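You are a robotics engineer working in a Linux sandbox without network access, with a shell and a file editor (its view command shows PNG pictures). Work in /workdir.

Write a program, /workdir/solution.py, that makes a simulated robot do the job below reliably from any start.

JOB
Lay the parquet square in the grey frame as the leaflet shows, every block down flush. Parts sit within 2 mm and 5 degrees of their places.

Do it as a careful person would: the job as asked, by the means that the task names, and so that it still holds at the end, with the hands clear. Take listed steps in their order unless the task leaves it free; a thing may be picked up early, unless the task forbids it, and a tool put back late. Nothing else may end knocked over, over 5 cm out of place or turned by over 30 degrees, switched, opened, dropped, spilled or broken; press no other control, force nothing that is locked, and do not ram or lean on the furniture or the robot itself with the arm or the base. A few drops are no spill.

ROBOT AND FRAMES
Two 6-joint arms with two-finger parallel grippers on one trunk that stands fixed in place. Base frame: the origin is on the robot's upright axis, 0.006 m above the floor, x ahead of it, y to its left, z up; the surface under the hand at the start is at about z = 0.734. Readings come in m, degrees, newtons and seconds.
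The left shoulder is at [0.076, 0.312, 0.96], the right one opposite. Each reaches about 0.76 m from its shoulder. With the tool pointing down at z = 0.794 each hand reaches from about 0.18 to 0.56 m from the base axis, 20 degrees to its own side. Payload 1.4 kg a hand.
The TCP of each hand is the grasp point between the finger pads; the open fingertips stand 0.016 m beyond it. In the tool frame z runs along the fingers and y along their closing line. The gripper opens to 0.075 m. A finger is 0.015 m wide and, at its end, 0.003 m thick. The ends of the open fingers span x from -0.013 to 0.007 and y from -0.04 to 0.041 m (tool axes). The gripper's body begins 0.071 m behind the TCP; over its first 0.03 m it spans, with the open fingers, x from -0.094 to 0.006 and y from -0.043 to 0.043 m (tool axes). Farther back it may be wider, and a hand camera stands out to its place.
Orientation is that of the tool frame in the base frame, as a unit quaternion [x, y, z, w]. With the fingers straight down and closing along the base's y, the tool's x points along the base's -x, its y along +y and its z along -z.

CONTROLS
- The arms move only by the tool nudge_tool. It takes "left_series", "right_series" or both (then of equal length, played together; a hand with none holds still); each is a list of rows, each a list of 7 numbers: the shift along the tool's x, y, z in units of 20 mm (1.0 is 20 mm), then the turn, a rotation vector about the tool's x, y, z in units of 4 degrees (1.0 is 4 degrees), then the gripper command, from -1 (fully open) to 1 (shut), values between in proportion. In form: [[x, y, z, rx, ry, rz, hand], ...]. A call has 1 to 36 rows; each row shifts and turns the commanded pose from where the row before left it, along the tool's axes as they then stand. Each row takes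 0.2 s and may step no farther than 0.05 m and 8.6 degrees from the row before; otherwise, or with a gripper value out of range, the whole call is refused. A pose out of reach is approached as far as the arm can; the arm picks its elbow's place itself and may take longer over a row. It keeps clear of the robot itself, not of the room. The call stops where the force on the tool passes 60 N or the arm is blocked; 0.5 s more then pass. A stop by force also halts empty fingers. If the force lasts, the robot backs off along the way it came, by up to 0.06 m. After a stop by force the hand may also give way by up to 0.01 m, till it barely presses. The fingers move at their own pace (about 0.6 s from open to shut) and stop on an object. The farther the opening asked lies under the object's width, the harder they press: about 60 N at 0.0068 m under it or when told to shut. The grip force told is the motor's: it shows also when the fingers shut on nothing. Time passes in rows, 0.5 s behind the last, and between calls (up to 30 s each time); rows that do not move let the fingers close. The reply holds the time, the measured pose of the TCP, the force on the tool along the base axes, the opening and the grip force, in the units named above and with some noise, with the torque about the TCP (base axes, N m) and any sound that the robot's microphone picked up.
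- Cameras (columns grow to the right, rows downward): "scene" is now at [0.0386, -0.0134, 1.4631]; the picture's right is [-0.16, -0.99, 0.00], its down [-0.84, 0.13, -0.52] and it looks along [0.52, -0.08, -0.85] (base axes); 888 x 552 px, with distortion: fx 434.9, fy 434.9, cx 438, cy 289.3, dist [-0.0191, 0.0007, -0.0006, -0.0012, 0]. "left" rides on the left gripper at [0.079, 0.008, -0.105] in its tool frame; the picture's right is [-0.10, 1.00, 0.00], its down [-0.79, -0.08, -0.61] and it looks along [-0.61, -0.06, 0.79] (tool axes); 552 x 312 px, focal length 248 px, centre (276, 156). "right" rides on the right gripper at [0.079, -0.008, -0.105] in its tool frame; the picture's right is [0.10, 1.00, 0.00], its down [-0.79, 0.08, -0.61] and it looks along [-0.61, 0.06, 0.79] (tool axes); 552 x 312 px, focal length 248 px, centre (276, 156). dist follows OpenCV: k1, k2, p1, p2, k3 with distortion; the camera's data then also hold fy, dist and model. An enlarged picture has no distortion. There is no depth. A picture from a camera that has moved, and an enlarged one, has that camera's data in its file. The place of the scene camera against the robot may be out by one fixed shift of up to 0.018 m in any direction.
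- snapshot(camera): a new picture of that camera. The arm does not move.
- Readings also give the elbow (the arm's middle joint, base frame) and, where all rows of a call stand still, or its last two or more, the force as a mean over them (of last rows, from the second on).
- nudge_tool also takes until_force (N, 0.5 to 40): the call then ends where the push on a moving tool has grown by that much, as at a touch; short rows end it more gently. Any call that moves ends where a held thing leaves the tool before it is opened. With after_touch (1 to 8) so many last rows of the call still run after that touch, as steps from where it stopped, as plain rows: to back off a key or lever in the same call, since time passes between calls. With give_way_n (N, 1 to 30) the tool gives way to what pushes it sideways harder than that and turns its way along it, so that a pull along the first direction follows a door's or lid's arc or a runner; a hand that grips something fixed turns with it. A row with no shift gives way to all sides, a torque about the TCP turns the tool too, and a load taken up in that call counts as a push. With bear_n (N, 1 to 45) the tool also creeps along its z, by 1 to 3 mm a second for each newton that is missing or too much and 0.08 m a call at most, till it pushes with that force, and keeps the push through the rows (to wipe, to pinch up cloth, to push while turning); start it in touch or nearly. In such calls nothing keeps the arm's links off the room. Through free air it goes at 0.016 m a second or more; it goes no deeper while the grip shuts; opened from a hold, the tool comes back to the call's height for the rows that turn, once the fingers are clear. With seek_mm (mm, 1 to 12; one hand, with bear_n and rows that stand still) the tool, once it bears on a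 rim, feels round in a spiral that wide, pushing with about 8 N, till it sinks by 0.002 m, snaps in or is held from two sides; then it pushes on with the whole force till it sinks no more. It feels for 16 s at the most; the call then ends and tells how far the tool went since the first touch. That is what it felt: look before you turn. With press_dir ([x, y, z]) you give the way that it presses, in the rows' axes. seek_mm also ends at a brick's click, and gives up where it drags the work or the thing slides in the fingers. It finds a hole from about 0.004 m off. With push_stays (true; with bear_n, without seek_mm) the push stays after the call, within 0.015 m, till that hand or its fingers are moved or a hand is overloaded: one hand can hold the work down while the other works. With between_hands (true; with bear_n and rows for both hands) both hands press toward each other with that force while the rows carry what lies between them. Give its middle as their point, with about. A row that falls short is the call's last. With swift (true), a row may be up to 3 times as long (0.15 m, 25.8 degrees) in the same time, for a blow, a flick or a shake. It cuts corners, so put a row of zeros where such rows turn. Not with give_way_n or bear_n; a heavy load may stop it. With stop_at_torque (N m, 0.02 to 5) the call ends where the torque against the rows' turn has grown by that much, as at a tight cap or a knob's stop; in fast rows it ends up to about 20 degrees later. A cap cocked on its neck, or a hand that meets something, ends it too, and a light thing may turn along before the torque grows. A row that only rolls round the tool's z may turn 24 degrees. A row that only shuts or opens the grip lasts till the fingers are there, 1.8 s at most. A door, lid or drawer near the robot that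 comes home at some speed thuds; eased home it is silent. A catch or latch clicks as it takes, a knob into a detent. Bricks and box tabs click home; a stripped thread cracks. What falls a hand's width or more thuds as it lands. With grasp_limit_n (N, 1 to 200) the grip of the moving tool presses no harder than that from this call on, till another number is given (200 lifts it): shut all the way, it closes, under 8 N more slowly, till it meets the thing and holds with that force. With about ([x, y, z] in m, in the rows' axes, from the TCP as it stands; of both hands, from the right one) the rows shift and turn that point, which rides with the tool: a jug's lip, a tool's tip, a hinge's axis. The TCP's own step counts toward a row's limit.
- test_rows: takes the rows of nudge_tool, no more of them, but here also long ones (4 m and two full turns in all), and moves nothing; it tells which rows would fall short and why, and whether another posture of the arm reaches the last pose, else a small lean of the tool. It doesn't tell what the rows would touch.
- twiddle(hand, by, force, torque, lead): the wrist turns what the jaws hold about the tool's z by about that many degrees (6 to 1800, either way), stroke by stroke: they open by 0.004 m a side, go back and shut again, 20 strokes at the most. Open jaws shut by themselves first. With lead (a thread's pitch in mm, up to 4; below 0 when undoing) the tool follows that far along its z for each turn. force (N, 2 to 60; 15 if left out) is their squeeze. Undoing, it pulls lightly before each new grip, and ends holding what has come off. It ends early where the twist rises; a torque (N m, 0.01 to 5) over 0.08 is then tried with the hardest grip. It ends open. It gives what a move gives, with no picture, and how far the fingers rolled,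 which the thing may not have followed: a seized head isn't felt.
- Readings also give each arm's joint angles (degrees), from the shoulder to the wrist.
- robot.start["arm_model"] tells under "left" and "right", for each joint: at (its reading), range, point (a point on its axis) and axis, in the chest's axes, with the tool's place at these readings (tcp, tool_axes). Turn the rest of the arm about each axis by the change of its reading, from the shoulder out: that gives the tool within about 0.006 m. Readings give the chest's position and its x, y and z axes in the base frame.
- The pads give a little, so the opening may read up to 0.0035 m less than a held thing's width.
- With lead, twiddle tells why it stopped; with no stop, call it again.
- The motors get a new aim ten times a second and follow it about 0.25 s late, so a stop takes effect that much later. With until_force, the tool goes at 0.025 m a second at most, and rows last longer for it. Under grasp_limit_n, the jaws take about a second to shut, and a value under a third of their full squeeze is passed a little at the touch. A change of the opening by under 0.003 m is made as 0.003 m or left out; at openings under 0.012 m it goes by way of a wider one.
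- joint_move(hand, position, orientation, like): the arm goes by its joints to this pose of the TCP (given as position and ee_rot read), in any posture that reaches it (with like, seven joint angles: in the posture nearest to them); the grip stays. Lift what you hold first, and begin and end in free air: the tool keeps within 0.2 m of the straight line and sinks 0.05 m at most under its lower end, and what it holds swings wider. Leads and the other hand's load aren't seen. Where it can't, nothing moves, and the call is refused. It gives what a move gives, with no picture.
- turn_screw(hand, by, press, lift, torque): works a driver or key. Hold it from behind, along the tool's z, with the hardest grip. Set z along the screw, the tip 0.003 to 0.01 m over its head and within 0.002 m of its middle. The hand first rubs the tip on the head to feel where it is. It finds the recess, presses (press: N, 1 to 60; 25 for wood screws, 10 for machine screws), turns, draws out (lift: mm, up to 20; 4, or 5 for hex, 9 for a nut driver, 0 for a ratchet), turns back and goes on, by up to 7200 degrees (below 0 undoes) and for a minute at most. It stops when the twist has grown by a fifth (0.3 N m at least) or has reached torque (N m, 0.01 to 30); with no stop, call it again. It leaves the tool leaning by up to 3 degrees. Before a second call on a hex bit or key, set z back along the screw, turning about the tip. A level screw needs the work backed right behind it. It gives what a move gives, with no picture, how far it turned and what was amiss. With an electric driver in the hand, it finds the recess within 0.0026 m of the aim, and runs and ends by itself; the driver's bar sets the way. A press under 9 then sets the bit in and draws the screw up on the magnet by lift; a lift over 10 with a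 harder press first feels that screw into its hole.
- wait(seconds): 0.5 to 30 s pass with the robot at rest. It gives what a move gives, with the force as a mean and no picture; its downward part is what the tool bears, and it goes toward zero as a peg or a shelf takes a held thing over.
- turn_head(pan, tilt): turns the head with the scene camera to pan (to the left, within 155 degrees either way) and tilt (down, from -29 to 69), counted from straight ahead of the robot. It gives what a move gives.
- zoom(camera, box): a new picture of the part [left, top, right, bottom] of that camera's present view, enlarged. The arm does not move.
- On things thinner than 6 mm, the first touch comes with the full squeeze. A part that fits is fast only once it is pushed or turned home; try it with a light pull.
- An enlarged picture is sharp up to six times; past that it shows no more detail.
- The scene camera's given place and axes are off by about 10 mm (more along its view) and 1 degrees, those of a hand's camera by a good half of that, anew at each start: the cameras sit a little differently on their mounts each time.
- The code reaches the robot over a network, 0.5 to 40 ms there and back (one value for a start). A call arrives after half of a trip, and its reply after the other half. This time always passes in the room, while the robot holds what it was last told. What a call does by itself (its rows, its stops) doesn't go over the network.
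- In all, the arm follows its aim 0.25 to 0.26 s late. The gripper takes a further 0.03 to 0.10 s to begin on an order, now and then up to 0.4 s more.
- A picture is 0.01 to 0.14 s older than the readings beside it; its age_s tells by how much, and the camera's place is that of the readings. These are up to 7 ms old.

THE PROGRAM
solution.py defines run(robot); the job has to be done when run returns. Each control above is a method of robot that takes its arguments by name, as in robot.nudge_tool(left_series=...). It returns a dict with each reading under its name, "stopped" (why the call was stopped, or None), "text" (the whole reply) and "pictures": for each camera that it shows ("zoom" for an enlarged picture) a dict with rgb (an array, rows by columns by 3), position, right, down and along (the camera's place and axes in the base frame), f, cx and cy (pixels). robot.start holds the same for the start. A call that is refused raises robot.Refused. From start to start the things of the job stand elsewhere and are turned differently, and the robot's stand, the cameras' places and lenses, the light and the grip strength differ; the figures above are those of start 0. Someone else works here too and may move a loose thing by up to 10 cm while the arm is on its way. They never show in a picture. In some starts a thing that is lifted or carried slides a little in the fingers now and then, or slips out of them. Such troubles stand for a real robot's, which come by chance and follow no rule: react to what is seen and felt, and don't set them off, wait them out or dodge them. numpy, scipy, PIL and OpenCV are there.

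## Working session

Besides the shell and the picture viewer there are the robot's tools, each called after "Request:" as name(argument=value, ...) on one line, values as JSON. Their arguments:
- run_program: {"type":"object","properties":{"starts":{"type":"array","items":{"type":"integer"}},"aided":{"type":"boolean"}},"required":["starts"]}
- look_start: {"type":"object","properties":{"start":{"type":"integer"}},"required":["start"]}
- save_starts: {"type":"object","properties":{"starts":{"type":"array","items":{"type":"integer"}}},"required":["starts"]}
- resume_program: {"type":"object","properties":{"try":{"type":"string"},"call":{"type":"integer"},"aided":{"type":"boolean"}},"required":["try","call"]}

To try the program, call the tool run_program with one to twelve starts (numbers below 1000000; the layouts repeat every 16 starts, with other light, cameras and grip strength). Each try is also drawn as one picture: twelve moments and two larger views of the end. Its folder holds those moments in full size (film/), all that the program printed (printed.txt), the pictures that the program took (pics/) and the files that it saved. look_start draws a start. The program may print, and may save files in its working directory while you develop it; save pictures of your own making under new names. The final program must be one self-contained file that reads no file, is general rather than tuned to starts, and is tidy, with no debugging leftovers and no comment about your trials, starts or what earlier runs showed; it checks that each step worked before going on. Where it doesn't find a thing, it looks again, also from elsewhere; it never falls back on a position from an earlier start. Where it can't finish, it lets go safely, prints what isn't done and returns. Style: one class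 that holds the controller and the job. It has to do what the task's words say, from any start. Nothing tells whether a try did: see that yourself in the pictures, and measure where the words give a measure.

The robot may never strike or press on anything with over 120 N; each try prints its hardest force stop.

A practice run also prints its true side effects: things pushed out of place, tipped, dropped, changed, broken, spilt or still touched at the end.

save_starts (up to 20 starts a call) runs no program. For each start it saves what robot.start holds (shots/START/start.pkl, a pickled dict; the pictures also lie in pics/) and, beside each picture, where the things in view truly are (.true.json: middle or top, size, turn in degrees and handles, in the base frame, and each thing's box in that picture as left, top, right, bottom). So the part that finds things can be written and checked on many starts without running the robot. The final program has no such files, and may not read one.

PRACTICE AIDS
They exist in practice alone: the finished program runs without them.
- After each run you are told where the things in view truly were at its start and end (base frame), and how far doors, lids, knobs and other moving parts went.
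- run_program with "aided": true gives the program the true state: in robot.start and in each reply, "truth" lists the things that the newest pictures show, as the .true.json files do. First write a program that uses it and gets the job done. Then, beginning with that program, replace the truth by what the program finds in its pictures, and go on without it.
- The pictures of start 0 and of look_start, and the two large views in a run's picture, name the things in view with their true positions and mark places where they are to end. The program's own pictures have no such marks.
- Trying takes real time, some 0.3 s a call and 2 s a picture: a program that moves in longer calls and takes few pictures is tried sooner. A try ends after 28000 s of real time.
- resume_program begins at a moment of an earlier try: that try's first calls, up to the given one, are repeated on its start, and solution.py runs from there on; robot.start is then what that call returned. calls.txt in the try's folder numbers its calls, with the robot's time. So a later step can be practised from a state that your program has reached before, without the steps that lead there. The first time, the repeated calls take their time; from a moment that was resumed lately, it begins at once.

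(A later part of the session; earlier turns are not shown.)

```bash
cd /workdir && ls -la . dev tmp runs && cat dev/geo.py
```

```text
.:
total 40
drwxr-xr-x  8 agent agent 4096 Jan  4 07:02 .
drwxr-xr-x 22 root  root  4096 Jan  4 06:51 ..
drwxr-xr-x  3 agent agent 4096 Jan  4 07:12 dev
drwxr-xr-x  2 agent agent 4096 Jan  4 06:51 pics
drwxr-xr-x 23 agent agent 4096 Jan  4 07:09 runs
drwxr-xr-x 18 agent agent 4096 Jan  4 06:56 shots
-rw-r--r--  1 agent agent  561 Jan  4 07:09 solution.py
drwxr-xr-x  3 agent agent 4096 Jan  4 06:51 start0
drwxr-xr-x  2 agent agent 4096 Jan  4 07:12 tmp

dev:
total 40
drwxr-xr-x 3 agent agent  4096 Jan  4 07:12 .
drwxr-xr-x 8 agent agent  4096 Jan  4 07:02 ..
drwxr-xr-x 2 agent agent  4096 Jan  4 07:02 __pycache__
-rw-r--r-- 1 agent agent  1816 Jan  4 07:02 basic.py
-rw-r--r-- 1 agent agent  1211 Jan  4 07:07 dbg.py
-rw-r--r-- 1 agent agent  3164 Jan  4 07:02 geo.py
-rw-r--r-- 1 agent agent 14225 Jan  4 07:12 vis.py

runs:
total 92
drwxr-xr-x 23 agent agent 4096 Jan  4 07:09 .
drwxr-xr-x  8 agent agent 4096 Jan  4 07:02 ..
drwxr-xr-x  3 agent agent 4096 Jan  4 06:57 002_start1
drwxr-xr-x  4 agent agent 4096 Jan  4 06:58 003_start2
drwxr-xr-x  4 agent agent 4096 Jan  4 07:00 004_start3
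drwxr-xr-x  4 agent agent 4096 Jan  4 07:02 005_start0
drwxr-xr-x  4 agent agent 4096 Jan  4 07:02 005_start1
drwxr-xr-x  4 agent agent 4096 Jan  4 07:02 005_start2
drwxr-xr-x  4 agent agent 4096 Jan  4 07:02 005_start3
drwxr-xr-x  4 agent agent 4096 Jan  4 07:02 005_start4
drwxr-xr-x  4 agent agent 4096 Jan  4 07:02 005_start5
drwxr-xr-x  4 agent agent 4096 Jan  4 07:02 005_start6
drwxr-xr-x  4 agent agent 4096 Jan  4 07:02 005_start7
drwxr-xr-x  4 agent agent 4096 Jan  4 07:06 006_start2
drwxr-xr-x  4 agent agent 4096 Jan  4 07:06 006_start3
drwxr-xr-x  4 agent agent 4096 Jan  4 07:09 007_start10
drwxr-xr-x  4 agent agent 4096 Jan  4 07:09 007_start11
drwxr-xr-x  4 agent agent 4096 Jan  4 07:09 007_start12
drwxr-xr-x  4 agent agent 4096 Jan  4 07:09 007_start13
drwxr-xr-x  4 agent agent 4096 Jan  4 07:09 007_start14
drwxr-xr-x  4 agent agent 4096 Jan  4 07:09 007_start15
drwxr-xr-x  4 agent agent 4096 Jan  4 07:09 007_start8
drwxr-xr-x  4 agent agent 4096 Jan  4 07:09 007_start9

tmp:
total 12472
drwxr-xr-x 2 agent agent    4096 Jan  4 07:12 .
drwxr-xr-x 8 agent agent    4096 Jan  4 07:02 ..
-rw-r--r-- 1 agent agent     851 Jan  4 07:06 a.py
-rw-r--r-- 1 agent agent   20297 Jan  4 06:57 all.txt
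-rw-r--r-- 1 agent agent     760 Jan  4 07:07 b.py
-rw-r--r-- 1 agent agent    2152 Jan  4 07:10 ba.py
-rw-r--r-- 1 agent agent     917 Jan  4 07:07 c.py
-rw-r--r-- 1 agent agent     706 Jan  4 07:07 d.py
-rw-r--r-- 1 agent agent    1496 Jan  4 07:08 e.py
-rw-r--r-- 1 agent agent    1795 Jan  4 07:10 f.py
-rw-r--r-- 1 agent agent    1914 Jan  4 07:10 f2.py
-rw-r--r-- 1 agent agent    3208 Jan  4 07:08 finger0.pkl
-rw-r--r-- 1 agent agent    3511 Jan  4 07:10 finger1.pkl
-rw-r--r-- 1 agent agent    1827 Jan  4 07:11 g.py
-rw-r--r-- 1 agent agent    2720 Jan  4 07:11 h.py
-rw-r--r-- 1 agent agent    3614 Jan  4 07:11 h2.py
-rw-r--r-- 1 agent agent    1897 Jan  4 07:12 i.py
-rw-r--r-- 1 agent agent 2762477 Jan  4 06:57 m0.png
-rw-r--r-- 1 agent agent 2815165 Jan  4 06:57 m1.png
-rw-r--r-- 1 agent agent 2667374 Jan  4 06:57 m2.png
-rw-r--r-- 1 agent agent 2749551 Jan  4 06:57 m3.png
-rw-r--r-- 1 agent agent  192035 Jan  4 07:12 poses.pkl
-rw-r--r-- 1 agent agent     955 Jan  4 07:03 top.py
-rw-r--r-- 1 agent agent 1475819 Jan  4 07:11 z.png
-rw-r--r-- 1 agent agent     666 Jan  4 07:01 zero.py
import itertools
from types import SimpleNamespace as Record

import cv2
import numpy as np
from scipy import ndimage, optimize
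from scipy.spatial.transform import Rotation

MM = 0.001
DEG = np.pi / 180
UP = np.array([0.0, 0.0, 1.0])
SIDE = {"left": 1, "right": -1}

# The arms: yaw, shoulder, elbow, wrist pitch, wrist swing, roll.
JOINT_LOW = np.array([-140, -88, 14, -88, -88, -118]) * DEG
JOINT_HIGH = np.array([140, 118, 175, 88, 88, 118]) * DEG
UPPER_ARM = 0.264
FOREARM = np.array([-0.06, 0.0, 0.245])
WRIST_LINK = 0.074
WRIST_TO_TCP = np.array([0.044, 0.0, 0.1663])
FULL_GAP = 0.075


def pose(position=(0, 0, 0), turn=(0, 0, 0)):
    """A 4 x 4 pose from a position and a rotation vector."""
    result = np.eye(4)
    result[:3, :3] = cv2.Rodrigues(np.array(turn, float))[0]
    result[:3, 3] = position
    return result


def flat_pose(x, y, z, yaw):
    return pose((x, y, z), (0, 0, yaw))


def inverse(frame):
    result = np.eye(4)
    result[:3, :3] = frame[:3, :3].T
    result[:3, 3] = -frame[:3, 3] @ frame[:3, :3]
    return result


def carry(frame, points):
    return np.asarray(points) @ frame[:3, :3].T + frame[:3, 3]


def shifted(frame, shift):
    return pose(shift) @ frame


def turn_of(frame):
    return Rotation.from_matrix(frame[:3, :3]).as_rotvec()


def yaw_of(frame):
    return np.arctan2(frame[1, 0], frame[0, 0])


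def wrap(angle, period=2 * np.pi):
    return (angle + period / 2) % period - period / 2


def norm(vectors):
    return np.linalg.norm(vectors, axis=-1)


def unit(vectors):
    return vectors / np.maximum(norm(vectors), 1e-12)[..., None]


def between(first, last, share):
    step = inverse(first) @ last
    return first @ pose(step[:3, 3] * share, turn_of(step) * share)


def arm_frames(hand, joints):
    """The frames of the six joints and of the tool."""
    offsets = [(0.06, 0.3 * SIDE[hand], 0.96), (0.02, 0, 0), (0, 0, UPPER_ARM), FOREARM, (0, 0, WRIST_LINK), (0, 0, 0)]
    frames = [np.eye(4)]
    for offset, axis, angle in zip(offsets, (2, 1, 1, 1, 0, 2), joints):
        frames.append(frames[-1] @ pose(offset, np.eye(3)[axis] * angle))
    return frames[1:] + [frames[-1] @ pose(WRIST_TO_TCP)]


def arm_joints(hand, tool):
    """The joint angles that put the tool at a pose, or None if it is too far away."""
    wrist = carry(tool, -WRIST_TO_TCP) - (0.06, 0.3 * SIDE[hand], 0.96)
    yaw = np.arctan2(wrist[1], wrist[0])
    axes = flat_pose(0, 0, 0, -yaw) @ tool
    pitch = np.arctan2(axes[0, 2], axes[2, 2]) % (2 * np.pi)
    out = np.hypot(wrist[0], wrist[1]) - 0.02 - WRIST_LINK * np.sin(pitch)
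    up = wrist[2] - WRIST_LINK * np.cos(pitch)
    forearm = np.hypot(FOREARM[0], FOREARM[2])
    cosine = (out ** 2 + up ** 2 - UPPER_ARM ** 2 - forearm ** 2) / (2 * UPPER_ARM * forearm)
    if abs(cosine) >= 1:
        return None
    bend = np.arccos(cosine)
    shoulder = np.arctan2(out, up) - np.arctan2(forearm * np.sin(bend), UPPER_ARM + forearm * cosine)
    elbow = bend - np.arctan2(FOREARM[0], FOREARM[2])
    return np.array([yaw, shoulder, elbow, pitch - shoulder - elbow,
                     -np.arcsin(np.clip(axes[1, 2], -1, 1)), np.arctan2(axes[1, 0], axes[1, 1])])
```

```bash
cd /workdir && cat dev/vis.py
```

```text
from geo import *

# The kit. A block's own frame sits in the middle of its top face, x along its length, y outward in the pattern.
PITCH = 0.038
JOINT = 0.0003
THICK = 0.019
FRAME_OUTER = 0.1384
FRAME_INNER = 0.1143
RAIL = 0.0091
PLATE = 0.0118
PLATE_HALF = 0.1396
CHAMFER = 0.001
RAIL_CHAMFER = 0.001


def rectangle(half_x, half_y):
    return np.array([(half_x, half_y), (-half_x, half_y), (-half_x, -half_y), (half_x, -half_y)])


def mitred(half_x, half_y):
    return rectangle(half_x, half_y) + 2 * half_y * np.array([(0, 0), (0, 0), (1, 0), (-1, 0)])


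def outward(outline):
    """The outward normals of the sides of an anticlockwise outline."""
    along = unit(np.roll(outline, -1, axis=0) - outline)
    return np.c_[along[:, 1], -along[:, 0]]


def prism(outline, low, high, chamfer=CHAMFER):
    """An upright convex prism with its corners, edges and bounding planes; its level edges are chamfered."""
    top, foot = (np.c_[outline, np.full(len(outline), z)] for z in (high - abs(chamfer), low + max(chamfer, 0)))
    normals = outward(outline)
    walls = np.c_[normals, np.zeros(len(outline)), np.sum(normals * outline, axis=1)]
    edges = np.stack([np.r_[top, foot, top], np.r_[np.roll(top, -1, axis=0), np.roll(foot, -1, axis=0), foot]], axis=1)
    upper = np.c_[-chamfer * normals, np.full(len(outline), abs(chamfer))]
    bevels = np.r_[upper, upper * (1, 1, -1) * (chamfer > 0), 0 * upper]
    return Record(outline=outline, corners=np.r_[top + abs(chamfer) * UP, foot - max(chamfer, 0) * UP], edges=edges, bevels=bevels,
                  hulls=[np.r_[walls, [(0, 0, 1, high - abs(chamfer)), (0, 0, -1, -low)]]])


def frame_shape():
    """The grey frame, with its origin in the middle of its floor."""
    plate = prism(rectangle(PLATE_HALF, PLATE_HALF), -PLATE, 0, 0)
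    outer = prism(rectangle(FRAME_OUTER, FRAME_OUTER), 0, RAIL, 0)
    inner = prism(rectangle(FRAME_INNER, FRAME_INNER), 0, RAIL, -RAIL_CHAMFER)
    rail = rectangle(FRAME_OUTER, (FRAME_OUTER - FRAME_INNER) / 2) + (0, (FRAME_OUTER + FRAME_INNER) / 2)
    rails = [prism(rail @ flat_pose(0, 0, 0, k * np.pi / 2)[:2, :2].T, 0, RAIL, RAIL_CHAMFER) for k in range(4)]
    return Record(outline=plate.outline, corners=np.r_[outer.corners[:4], plate.corners[4:]],
                  edges=np.r_[outer.edges[:4], plate.edges[4:8], inner.edges[:8]],
                  bevels=np.r_[np.zeros((8, 3)), inner.bevels[:8]], hulls=plate.hulls + [part.hulls[0] for part in rails])


FRAME = frame_shape()
SHAPES = {
    "oak": prism(mitred(3 * PITCH - 1.5 * JOINT, (PITCH - JOINT) / 2), -THICK, 0),
    "walnut": prism(rectangle(1.75 * PITCH - JOINT / 2, PITCH / 4 - JOINT / 2), -THICK, 0),
    "maple": prism(rectangle(PITCH - JOINT / 2, (PITCH - JOINT) / 2), -THICK, 0),
    "cherry": prism(rectangle((PITCH - JOINT) / 2, (PITCH - JOINT) / 2), -THICK, 0),
}


def box(xs, ys, zs):
    return np.array(list(itertools.product(xs, ys, zs))) * MM


# The gripper in its tool frame. A finger's y counts outward from its pad.
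FINGER_LINES = [np.array([(7, 22.36, -47), (7, 16.97, -34), (7, 9.66, -16.5), (7, 7.45, -11), (7, 4.9, 3.5), (7, 2.97, 14.5)]) * MM,
                np.array([(3, 0.05, 16), (-4.1, 0.05, 16), (-16.66, 0.05, 2), (-33.75, 1.26, -16.3)]) * MM]
FINGER_EDGES = np.concatenate([np.stack([line[:-1], line[1:]], axis=1) for line in FINGER_LINES])
FINGER_PARTS = [np.r_[box((-4, 7), (0, 3), (16,)), box((-30, 7), (0, 8), (-12,))],
                np.r_[box((-30, 7), (0, 8), (-12,)), box((-70, 7), (0, 25), (-52, -71))]]
PALM = box((-94, 7), (-50, 50), (-100, -57))


def both_fingers(points, gap):
    return [(points + (0, gap / 2, 0)) * (1, side, 1) for side in (-1, 1)]


def finger_bodies(gap):
    return [Record(shape=Record(edges=edges, bevels=0 * edges[:, 0], hulls=[]), pose=np.eye(4))
            for edges in both_fingers(FINGER_EDGES, gap)]


def gripper_parts(gap):
    return [PALM] + [part for points in FINGER_PARTS for part in both_fingers(points, gap)]


def make_view(picture):
    camera = pose(picture["position"])
    camera[:3, :3] = Rotation.from_matrix(np.c_[picture["right"], picture["down"], picture["along"]]).as_matrix()
    image = picture["rgb"].astype(np.float32)
    hidden = np.ones(image.shape[:2], np.uint8)
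    hidden[5:-5, 5:-5] = 0
    return Record(pose=camera, f=picture["f"], centre=np.array([picture["cx"], picture["cy"]]) - 0.5,
                  image=image, hidden=hidden, maps={})


def project(view, points):
    local = carry(inverse(view.pose), points)
    return local[..., :2] / np.maximum(local[..., 2:], 0.005) * view.f + view.centre


def lookup(image, pixels):
    """The image's values at the nearest pixels inside it."""
    column = np.clip(np.rint(pixels[..., 0]), 0, image.shape[1] - 1).astype(int)
    row = np.clip(np.rint(pixels[..., 1]), 0, image.shape[0] - 1).astype(int)
    return image[row, column]


def resample(image, pixels):
    flat = pixels.reshape(len(pixels), -1, 2).astype(np.float32)
    values = cv2.remap(image, flat, None, cv2.INTER_LINEAR, borderMode=cv2.BORDER_REPLICATE)
    return values.reshape(pixels.shape[:-1] + image.shape[2:])


def hide(view, points, margin):
    """Marks the part of a view that a convex body with these corners covers."""
    hull = cv2.convexHull(np.clip(project(view, points), -2e4, 2e4).astype(np.int32))
    cv2.fillConvexPoly(view.hidden, hull, 1)
    cv2.polylines(view.hidden, [hull], True, 1, 2 * int(margin) + 1)


def in_sight(view, points, bodies):
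    """Which points are in the picture and not behind one of the bodies."""
    seen = lookup(view.hidden, project(view, points)) == 0
    for body in bodies:
        back = inverse(body.pose)
        local, eye = carry(back, points), carry(back, view.pose[:3, 3])
        for hull in body.shape.hulls:
            room = hull[:, 3] - 0.05 * MM - local @ hull[:, :3].T
            rate = (eye - local) @ hull[:, :3].T + 1e-12
            enters = np.where(rate < 0, room / rate, 0).max(axis=1)
            leaves = np.where(rate > 0, room / rate, 1).min(axis=1)
            seen &= np.maximum(enters, 0) >= leaves
    return seen


def moved(bodies, motion):
    return [Record(shape=body.shape, pose=motion @ body.pose) for body in bodies]


def apparent_edges(view, body):
    """The body's edges; seen from low down, a chamfer's inner border makes the outline."""
    shape = body.shape
    sight = carry(inverse(body.pose), view.pose[:3, 3]) - shape.edges[:, 0]
    from_low = np.sum(sight * shape.bevels * (-1, -1, 1), axis=1) * shape.bevels[:, 2] < 0
    return carry(body.pose, shape.edges + (shape.bevels * from_low[:, None])[:, None])


def edge_bits(view, bodies, others, pivot):
    """Cuts the bodies' visible edges into short bits and tells how each shifts when the bodies move about the pivot."""
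    edges = [apparent_edges(view, body) for body in bodies + others]
    own = sum(len(part) for part in edges[:len(bodies)])
    edges = np.concatenate(edges)
    span = edges[:, 1] - edges[:, 0]
    counts = np.clip(norm(span) * view.f / norm(edges.mean(axis=1) - view.pose[:3, 3]) / 14, 1, 60).astype(int)
    edge = np.repeat(np.arange(len(edges)), counts)
    share = (np.concatenate([np.arange(count) for count in counts]) + 0.7) / (counts[edge] + 0.4)
    middle, half = edges[edge, 0] + share[:, None] * span[edge], 0.45 * span[edge] / (counts[edge, None] + 0.4)
    keep = in_sight(view, middle, [])
    for end in (middle - half, middle + half):
        keep[keep] = in_sight(view, end[keep], bodies + others)
    edge, middle, half = edge[keep], middle[keep], half[keep]
    pixel, stretch = project(view, middle), (project(view, middle + half) - project(view, middle - half)) / 2
    along = unit(stretch)
    normal = along[:, ::-1] * (1, -1)
    keep = (edge < own) & (norm(stretch) > 1.5)
    apart = pixel[None] - pixel[keep, None]
    across = np.abs(np.einsum("ijk,ik->ij", apart, normal[keep]))
    beside = (np.abs(np.einsum("ijk,ik->ij", apart, along[keep])) < 10) & (np.abs(along[keep] @ along.T) > 0.95)
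    blend = np.where(beside & (across < 4.5), across, 0).max(axis=1, initial=0)
    nudged = [project(view, carry(pivot @ pose(step[:3], step[3:]) @ inverse(pivot), middle[keep])) for step in np.eye(6) * 1e-5]
    flow = (np.stack(nudged, axis=-1) - pixel[keep, :, None]) / 1e-5
    return Record(edge=edge[keep], point=middle[keep], pixel=pixel[keep], stretch=stretch[keep], normal=normal[keep],
                  flow=flow, slope=np.einsum("ij,ijk->ik", normal[keep], flow), noise=np.hypot(0.5, 0.7 * blend))


def edge_profiles(view, bits, offsets):
    """The contrast across each bit of edge, at these offsets in pixels."""
    grid = (bits.pixel[:, None, None] + offsets[None, :, None, None] * bits.normal[:, None, None]
            + np.linspace(-1, 1, 11)[None, None, :, None] * bits.stretch[:, None, None])
    strips = resample(view.image, grid).mean(axis=2)
    slope = ndimage.gaussian_filter1d(strips, 1.6, axis=1, order=1)
    slope = slope / (ndimage.gaussian_filter1d(strips, 10, axis=1) + 25)
    return 8 * np.sqrt(np.mean(slope ** 2, axis=2) + 4 * np.var(slope, axis=2))


def edge_maps(view, blur):
    """For eight directions, how near each pixel is to an edge; at half the picture's size."""
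    if "sharp" not in view.maps:
        image = np.log(cv2.resize(view.image, None, fx=0.5, fy=0.5, interpolation=cv2.INTER_AREA) + 25)
        image = 2 * image - image.mean(axis=2, keepdims=True)
        dx, dy = (cv2.Scharr(image, -1, *order) / 16 for order in ((1, 0), (0, 1)))
        xx, xy, yy = (cv2.GaussianBlur(np.mean(a * b, axis=2), (0, 0), 0.7) for a, b in ((dx, dx), (dx, dy), (dy, dy)))
        clear = cv2.resize(view.hidden, xx.shape[::-1], interpolation=cv2.INTER_NEAREST) == 0
        power = [np.maximum((xx - yy) * np.cos(a) + 2 * xy * np.sin(a) - 0.6 * (xx + yy), 0) for a in np.arange(8) * np.pi / 4]
        view.maps["sharp"] = [(2.5 * part / (xx + yy + 0.02) * clear).astype(np.float32) for part in power]
    if blur not in view.maps:
        size = 2 * int(blur / 4) + 1
        view.maps[blur] = np.array([cv2.GaussianBlur(cv2.dilate(part, np.ones((size, size), np.uint8)), (0, 0), blur / 3)
                                    for part in view.maps["sharp"]])
    return view.maps[blur]


def rough_fit(views, bit_sets, spread):
    """The motion that lays the edges best on the pictures' edges, by a narrowing random search."""
    random = np.random.default_rng(0)
    gain = max(np.sqrt(np.mean(np.sum((bits.slope * spread) ** 2, axis=1))) for bits in bit_sets)
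    slopes = np.concatenate([bits.slope for bits in bit_sets]) * spread
    stiffness = slopes.T @ slopes / len(slopes)
    guesses = random.normal(size=(2500, 6)) * 1.2
    for blur in (16, 16, 8, 8, 4, 4, 2, 2):
        if blur > max(gain / 2, 2):
            continue
        score = 0
        for view, bits in zip(views, bit_sets):
            some = slice(None, None, 1 + len(slopes) // 160)
            maps = edge_maps(view, blur)
            pixels = (bits.pixel[some, :, None] + bits.flow[some] @ (guesses * spread).T + 0.5) / 2
            direction = np.rint(np.arctan2(bits.normal[some, 1], bits.normal[some, 0]) * 8 / np.pi).astype(int) % 8
            column, row = (np.clip(pixels[:, k], 0, maps.shape[2 - k] - 1).astype(int) for k in (0, 1))
            score = score + maps[direction[:, None], row, column].mean(axis=0) * len(bits.edge) / len(slopes)
        best = guesses[np.argsort(0.003 * np.sum(guesses ** 2, axis=1) - score)[:50]]
        scatter = np.linalg.cholesky(np.linalg.inv(stiffness / (0.3 * blur) ** 2 + 4 * np.eye(6)))
        guesses = np.r_[best, np.repeat(best, 24, axis=0) + random.normal(size=(1200, 6)) @ scatter.T]
    return best[0] * spread


def fit(views, bodies, others, pivot, spread, search=True):
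    """Finds the rigid motion of the bodies that lays their edges on those in the views.

    The spread is the expected size of that motion along and about the pivot's axes. The result tells the motion,
    the share of the visible edges that the pictures bear out, and how well each of the six directions is known.
    """
    spread = np.maximum(spread, 1e-6)
    offsets = np.arange(-9, 9.1, 0.5)
    step = np.zeros(6)
    result = Record(motion=np.eye(4), support=0.0, count=0, error=spread)
    for width in ((None,) if search else ()) + (4.0, 2.5, 2.0):
        here = pivot @ pose(step[:3], step[3:])
        pairs = [(view, edge_bits(view, moved(bodies, here @ inverse(pivot)), others, here)) for view in views]
        pairs = [pair for pair in pairs if len(pair[1].edge) >= 3]
        if not pairs:
            return result
        if width is None:
            step = rough_fit(*zip(*pairs), spread)
            continue
        profiles = np.concatenate([edge_profiles(view, bits, offsets) for view, bits in pairs])
        slopes, noise, edge = (np.concatenate([getattr(bits, name) for _, bits in pairs]) for name in ("slope", "noise", "edge"))
        before, at, after = profiles[:, :-2], profiles[:, 1:-1], profiles[:, 2:]
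        peak = np.argmax(at * (at >= before) * (at > after) * np.exp(-0.5 * (offsets[1:-1] / width) ** 2), axis=1)
        before, at, after = (part[np.arange(len(peak)), peak] for part in (before, at, after))
        found = offsets[peak + 1] + 0.25 * np.clip((after - before) / np.maximum(2 * at - before - after, 1e-6), -1, 1)
        change = np.zeros(6)
        for scale in (width, width / 2, width / 3, width / 3):
            miss = found - slopes @ change
            weight = at ** 2 / (at ** 2 + 0.15 ** 2) / noise ** 2 / (1 + (miss / np.maximum(scale, noise)) ** 2) ** 2
            stiffness = (slopes.T * weight) @ slopes + np.diag(spread ** -2)
            change = np.linalg.solve(stiffness, slopes.T @ (weight * found) - step / spread ** 2)
        total = pose(step[:3], step[3:]) @ pose(change[:3], change[3:])
        step = np.r_[total[:3, 3], turn_of(total)]
    borne = (np.abs(miss) < 0.9 + noise) & (at > 0.06)
    return Record(motion=pivot @ total @ inverse(pivot), support=borne.mean(), count=borne.sum(), step=step,
                  error=np.sqrt(np.diag(np.linalg.inv(stiffness))), edge=edge, borne=borne, contrast=at,
                  pairs=pairs, found=found, weight=weight, miss=miss)
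```

```bash
cd /workdir && cat dev/basic.py dev/dbg.py && cat solution.py && cat tmp/i.py
```

```text
import pickle
from geo import *
class Basic:
    def __init__(s,robot):
        s.robot=robot; s.r=robot.start; s.log=[]; s.grip={'left':-1,'right':-1}
        s.cmd={h:s.read(h) for h in SIDE}
    def read(s,h):
        T=pose(s.r[h+'_position']); T[:3,:3]=Rotation.from_quat(s.r[h+'_ee_rot']).as_matrix(); return T
    def call(s,name,tag=None,**k):
        r=getattr(s.robot,name)(**k)
        if 'right_position' in r: s.r=r
        s.log.append(dict(name=name,k=k,tag=tag,r={a:b for a,b in s.r.items() if a not in('pictures','truth','text')},pics=r['pictures'],cmd={h:s.cmd[h].copy() for h in SIDE}))
        return r
    def rows(s,h,poses):
        out=[]
        for P in poses:
            d=inverse(s.cmd[h])@P; n=int(max(1,np.ceil(norm(d[:3,3])/0.04),np.ceil(norm(turn_of(d))/(8*DEG))))
            A=s.cmd[h]
            for i in range(n):
                Q=between(A,P,(i+1)/n); d=inverse(s.cmd[h])@Q; s.cmd[h]=Q
                out.append([*map(float,d[:3,3]/0.02),*map(float,turn_of(d)/(4*DEG)),s.grip[h]])
        return out
    def go(s,h,poses,tag=None,**k):
        rows=s.rows(h,poses)
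        for i in range(0,len(rows),36): r=s.call('nudge_tool',tag,**{h+'_series':rows[i:i+36]},**k)
        if r['stopped']: print('stopped',r['stopped'])
        return r
    def jgo(s,h,q,tag=None):
        q0=arm_joints(h,s.cmd[h]); n=int(np.ceil(np.abs(q-q0).max()/(6*DEG)))+1
        return s.go(h,[arm_frames(h,q0+(q-q0)*(i+1)/n)[-1] for i in range(n)],tag)
    def park(s,h):
        s.jgo(h,np.array([95*SIDE[h],5,100,75,0,0])*DEG)
    def save(s): pickle.dump(dict(log=s.log,truth=s.robot.start.get('truth')),open('log.pkl','wb'))
def pixel(pic,P):
    d=np.asarray(P)-pic['position']; z=d@pic['along']
    return np.array([pic['cx']+pic['f']*(d@pic['right'])/z,pic['cy']+pic['f']*(d@pic['down'])/z])
from vis import *
import pickle
np.set_printoptions(precision=2,suppress=True,linewidth=170)
def draw(view,bodies,others=[],scale=1):
    im=cv2.resize(np.clip(view.image,0,255).astype(np.uint8),None,fx=scale,fy=scale,interpolation=cv2.INTER_CUBIC if scale>1 else cv2.INTER_AREA)[...,::-1].copy()
    hid=cv2.resize(view.hidden,im.shape[1::-1],interpolation=0)>0
    im[hid]=(im[hid]*.8+np.array([60,0,0])).astype(np.uint8)
    if bodies:
        b=edge_bits(view,bodies,others,np.eye(4))
        for p,s in zip(b.pixel,b.stretch):
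            a,c=[tuple(np.rint((((p+k*s*.6)+.5)*scale-.5)*16).astype(int)) for k in (-1,1)]
            cv2.line(im,a,c,(0,255,0),1,cv2.LINE_AA,4)
    return im
def sheet(ims,cols,path='/workdir/tmp/z.png'):
    h=max(i.shape[0] for i in ims); w=max(i.shape[1] for i in ims)
    o=np.zeros((h*((len(ims)+cols-1)//cols),w*cols,3),np.uint8)
    for k,i in enumerate(ims): o[k//cols*h:k//cols*h+i.shape[0],k%cols*w:k%cols*w+i.shape[1]]=i
    cv2.imwrite(path,o)
def reading(r,h):
    T=pose(r[h+'_position']); T[:3,:3]=Rotation.from_quat(r[h+'_ee_rot']).as_matrix(); return T
def six(T): return np.r_[T[:3,3]/MM,turn_of(T)/DEG]
def sp(*a): return np.array(a)*[MM,MM,MM,DEG,DEG,DEG]
import sys; sys.path.insert(0,'/workdir/dev')
from basic import *
def run(robot):
    b=Basic(robot)
    for h in SIDE:
        for g in (-1,-0.3,0.4):
            b.grip[h]=g; b.go(h,[b.cmd[h]]*2)
            b.call('zoom','finger',camera=h,box=[110,75,442,263])
        b.park(h)
    b.call('turn_head',pan=b.r['head pan, tilt'][0]*0.7+2,tilt=58)
    r=b.call('snapshot',camera='scene'); robot.start['truth']=r['truth']
    for y in (150,290):
        for x in (70,290,510):
            b.call('zoom','tile',camera='scene',box=[x,y,x+300,y+185])
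    b.save()
import sys; sys.path.insert(0,'dev')
from dbg import *
P=pickle.load(open('tmp/poses.pkl','rb'))
def feats(p):
    h=p['h']; T=p['read']; q=arm_joints(h,T); F=arm_frames(h,q); tip=T[:3,3]
    ax=np.array([f[:3,a] for f,a in zip(F,(2,1,1,1,0,2))]); J=np.c_[np.cross(ax,tip-np.array([f[:3,3] for f in F[:6]])),ax].T
    m=[(F[2][:3,3]*.5+F[1][:3,3]*.5,1.2,1),(F[2][:3,3]*.5+F[3][:3,3]*.5,.9,2),(F[4][:3,3],.8,3),(carry(T,[-.044,0,-.1]),.7,5)]
    tau=np.array([sum(np.cross(c-F[j][:3,3],-UP*9.8*w)@ax[j] for c,w,k in m if k>=j) for j in range(6)])
    lag=np.clip((arm_joints(h,p['cmd'])-q-np.array([0,.25,.6,-.55,0,0])*DEG)/(.2*DEG),-1,1)
    base=np.eye(6); base[:3,3:]=np.cross(np.eye(3),tip-[.4,0,.75]).T
    tool=np.kron(np.eye(2),T[:3,:3])
    return dict(off=J*2*DEG,base=base*sp(20,20,20,1,1,1.5),tool=tool*sp(2,2,2,1,1,1),scale=J*(q-np.array([0,30,90,50,0,0])*DEG)*.01,grav=J*tau*np.array([0,.2,.3,1,1,1])*DEG,lag=J*lag*.3*DEG,sin=np.c_[J*np.sin(2*q),J*np.cos(2*q)]*.3*DEG)
for s in (2,3):
    Q=[p for p in P if p['s']==s and p['sup']>.85 and p['err'][:3].max()<.6*MM]
    Y=np.array([np.r_[(p['true']-p['read'])[:3,3],turn_of(p['true']@inverse(p['read']))] for p in Q]); Fs=[feats(p) for p in Q]; w=1/sp(.7,.7,.7,.15,.15,.15)
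    for names in (['off'],['off','base'],['off','base','tool'],['off','base','tool','grav'],['off','base','tool','scale'],['off','base','tool','grav','lag'],['off','base','tool','grav','lag','scale'],['off','base','tool','grav','lag','scale','sin']):
        X=np.array([np.hstack([f[n] for n in names]) for f in Fs])*w[:,None]; y=Y*w; E=[]
        for i in range(len(Q)):
            A=np.delete(X,i,0).reshape(-1,X.shape[2]); c=np.linalg.solve(A.T@A+np.eye(X.shape[2]),A.T@np.delete(y,i,0).ravel()); E.append((y[i]-X[i]@c)/w/sp(1,1,1,1,1,1))
        print(names[-1],len(names),np.sqrt(np.mean(np.square(E),0)))
        if len(names)==6: print(c.reshape(-1,6))
```

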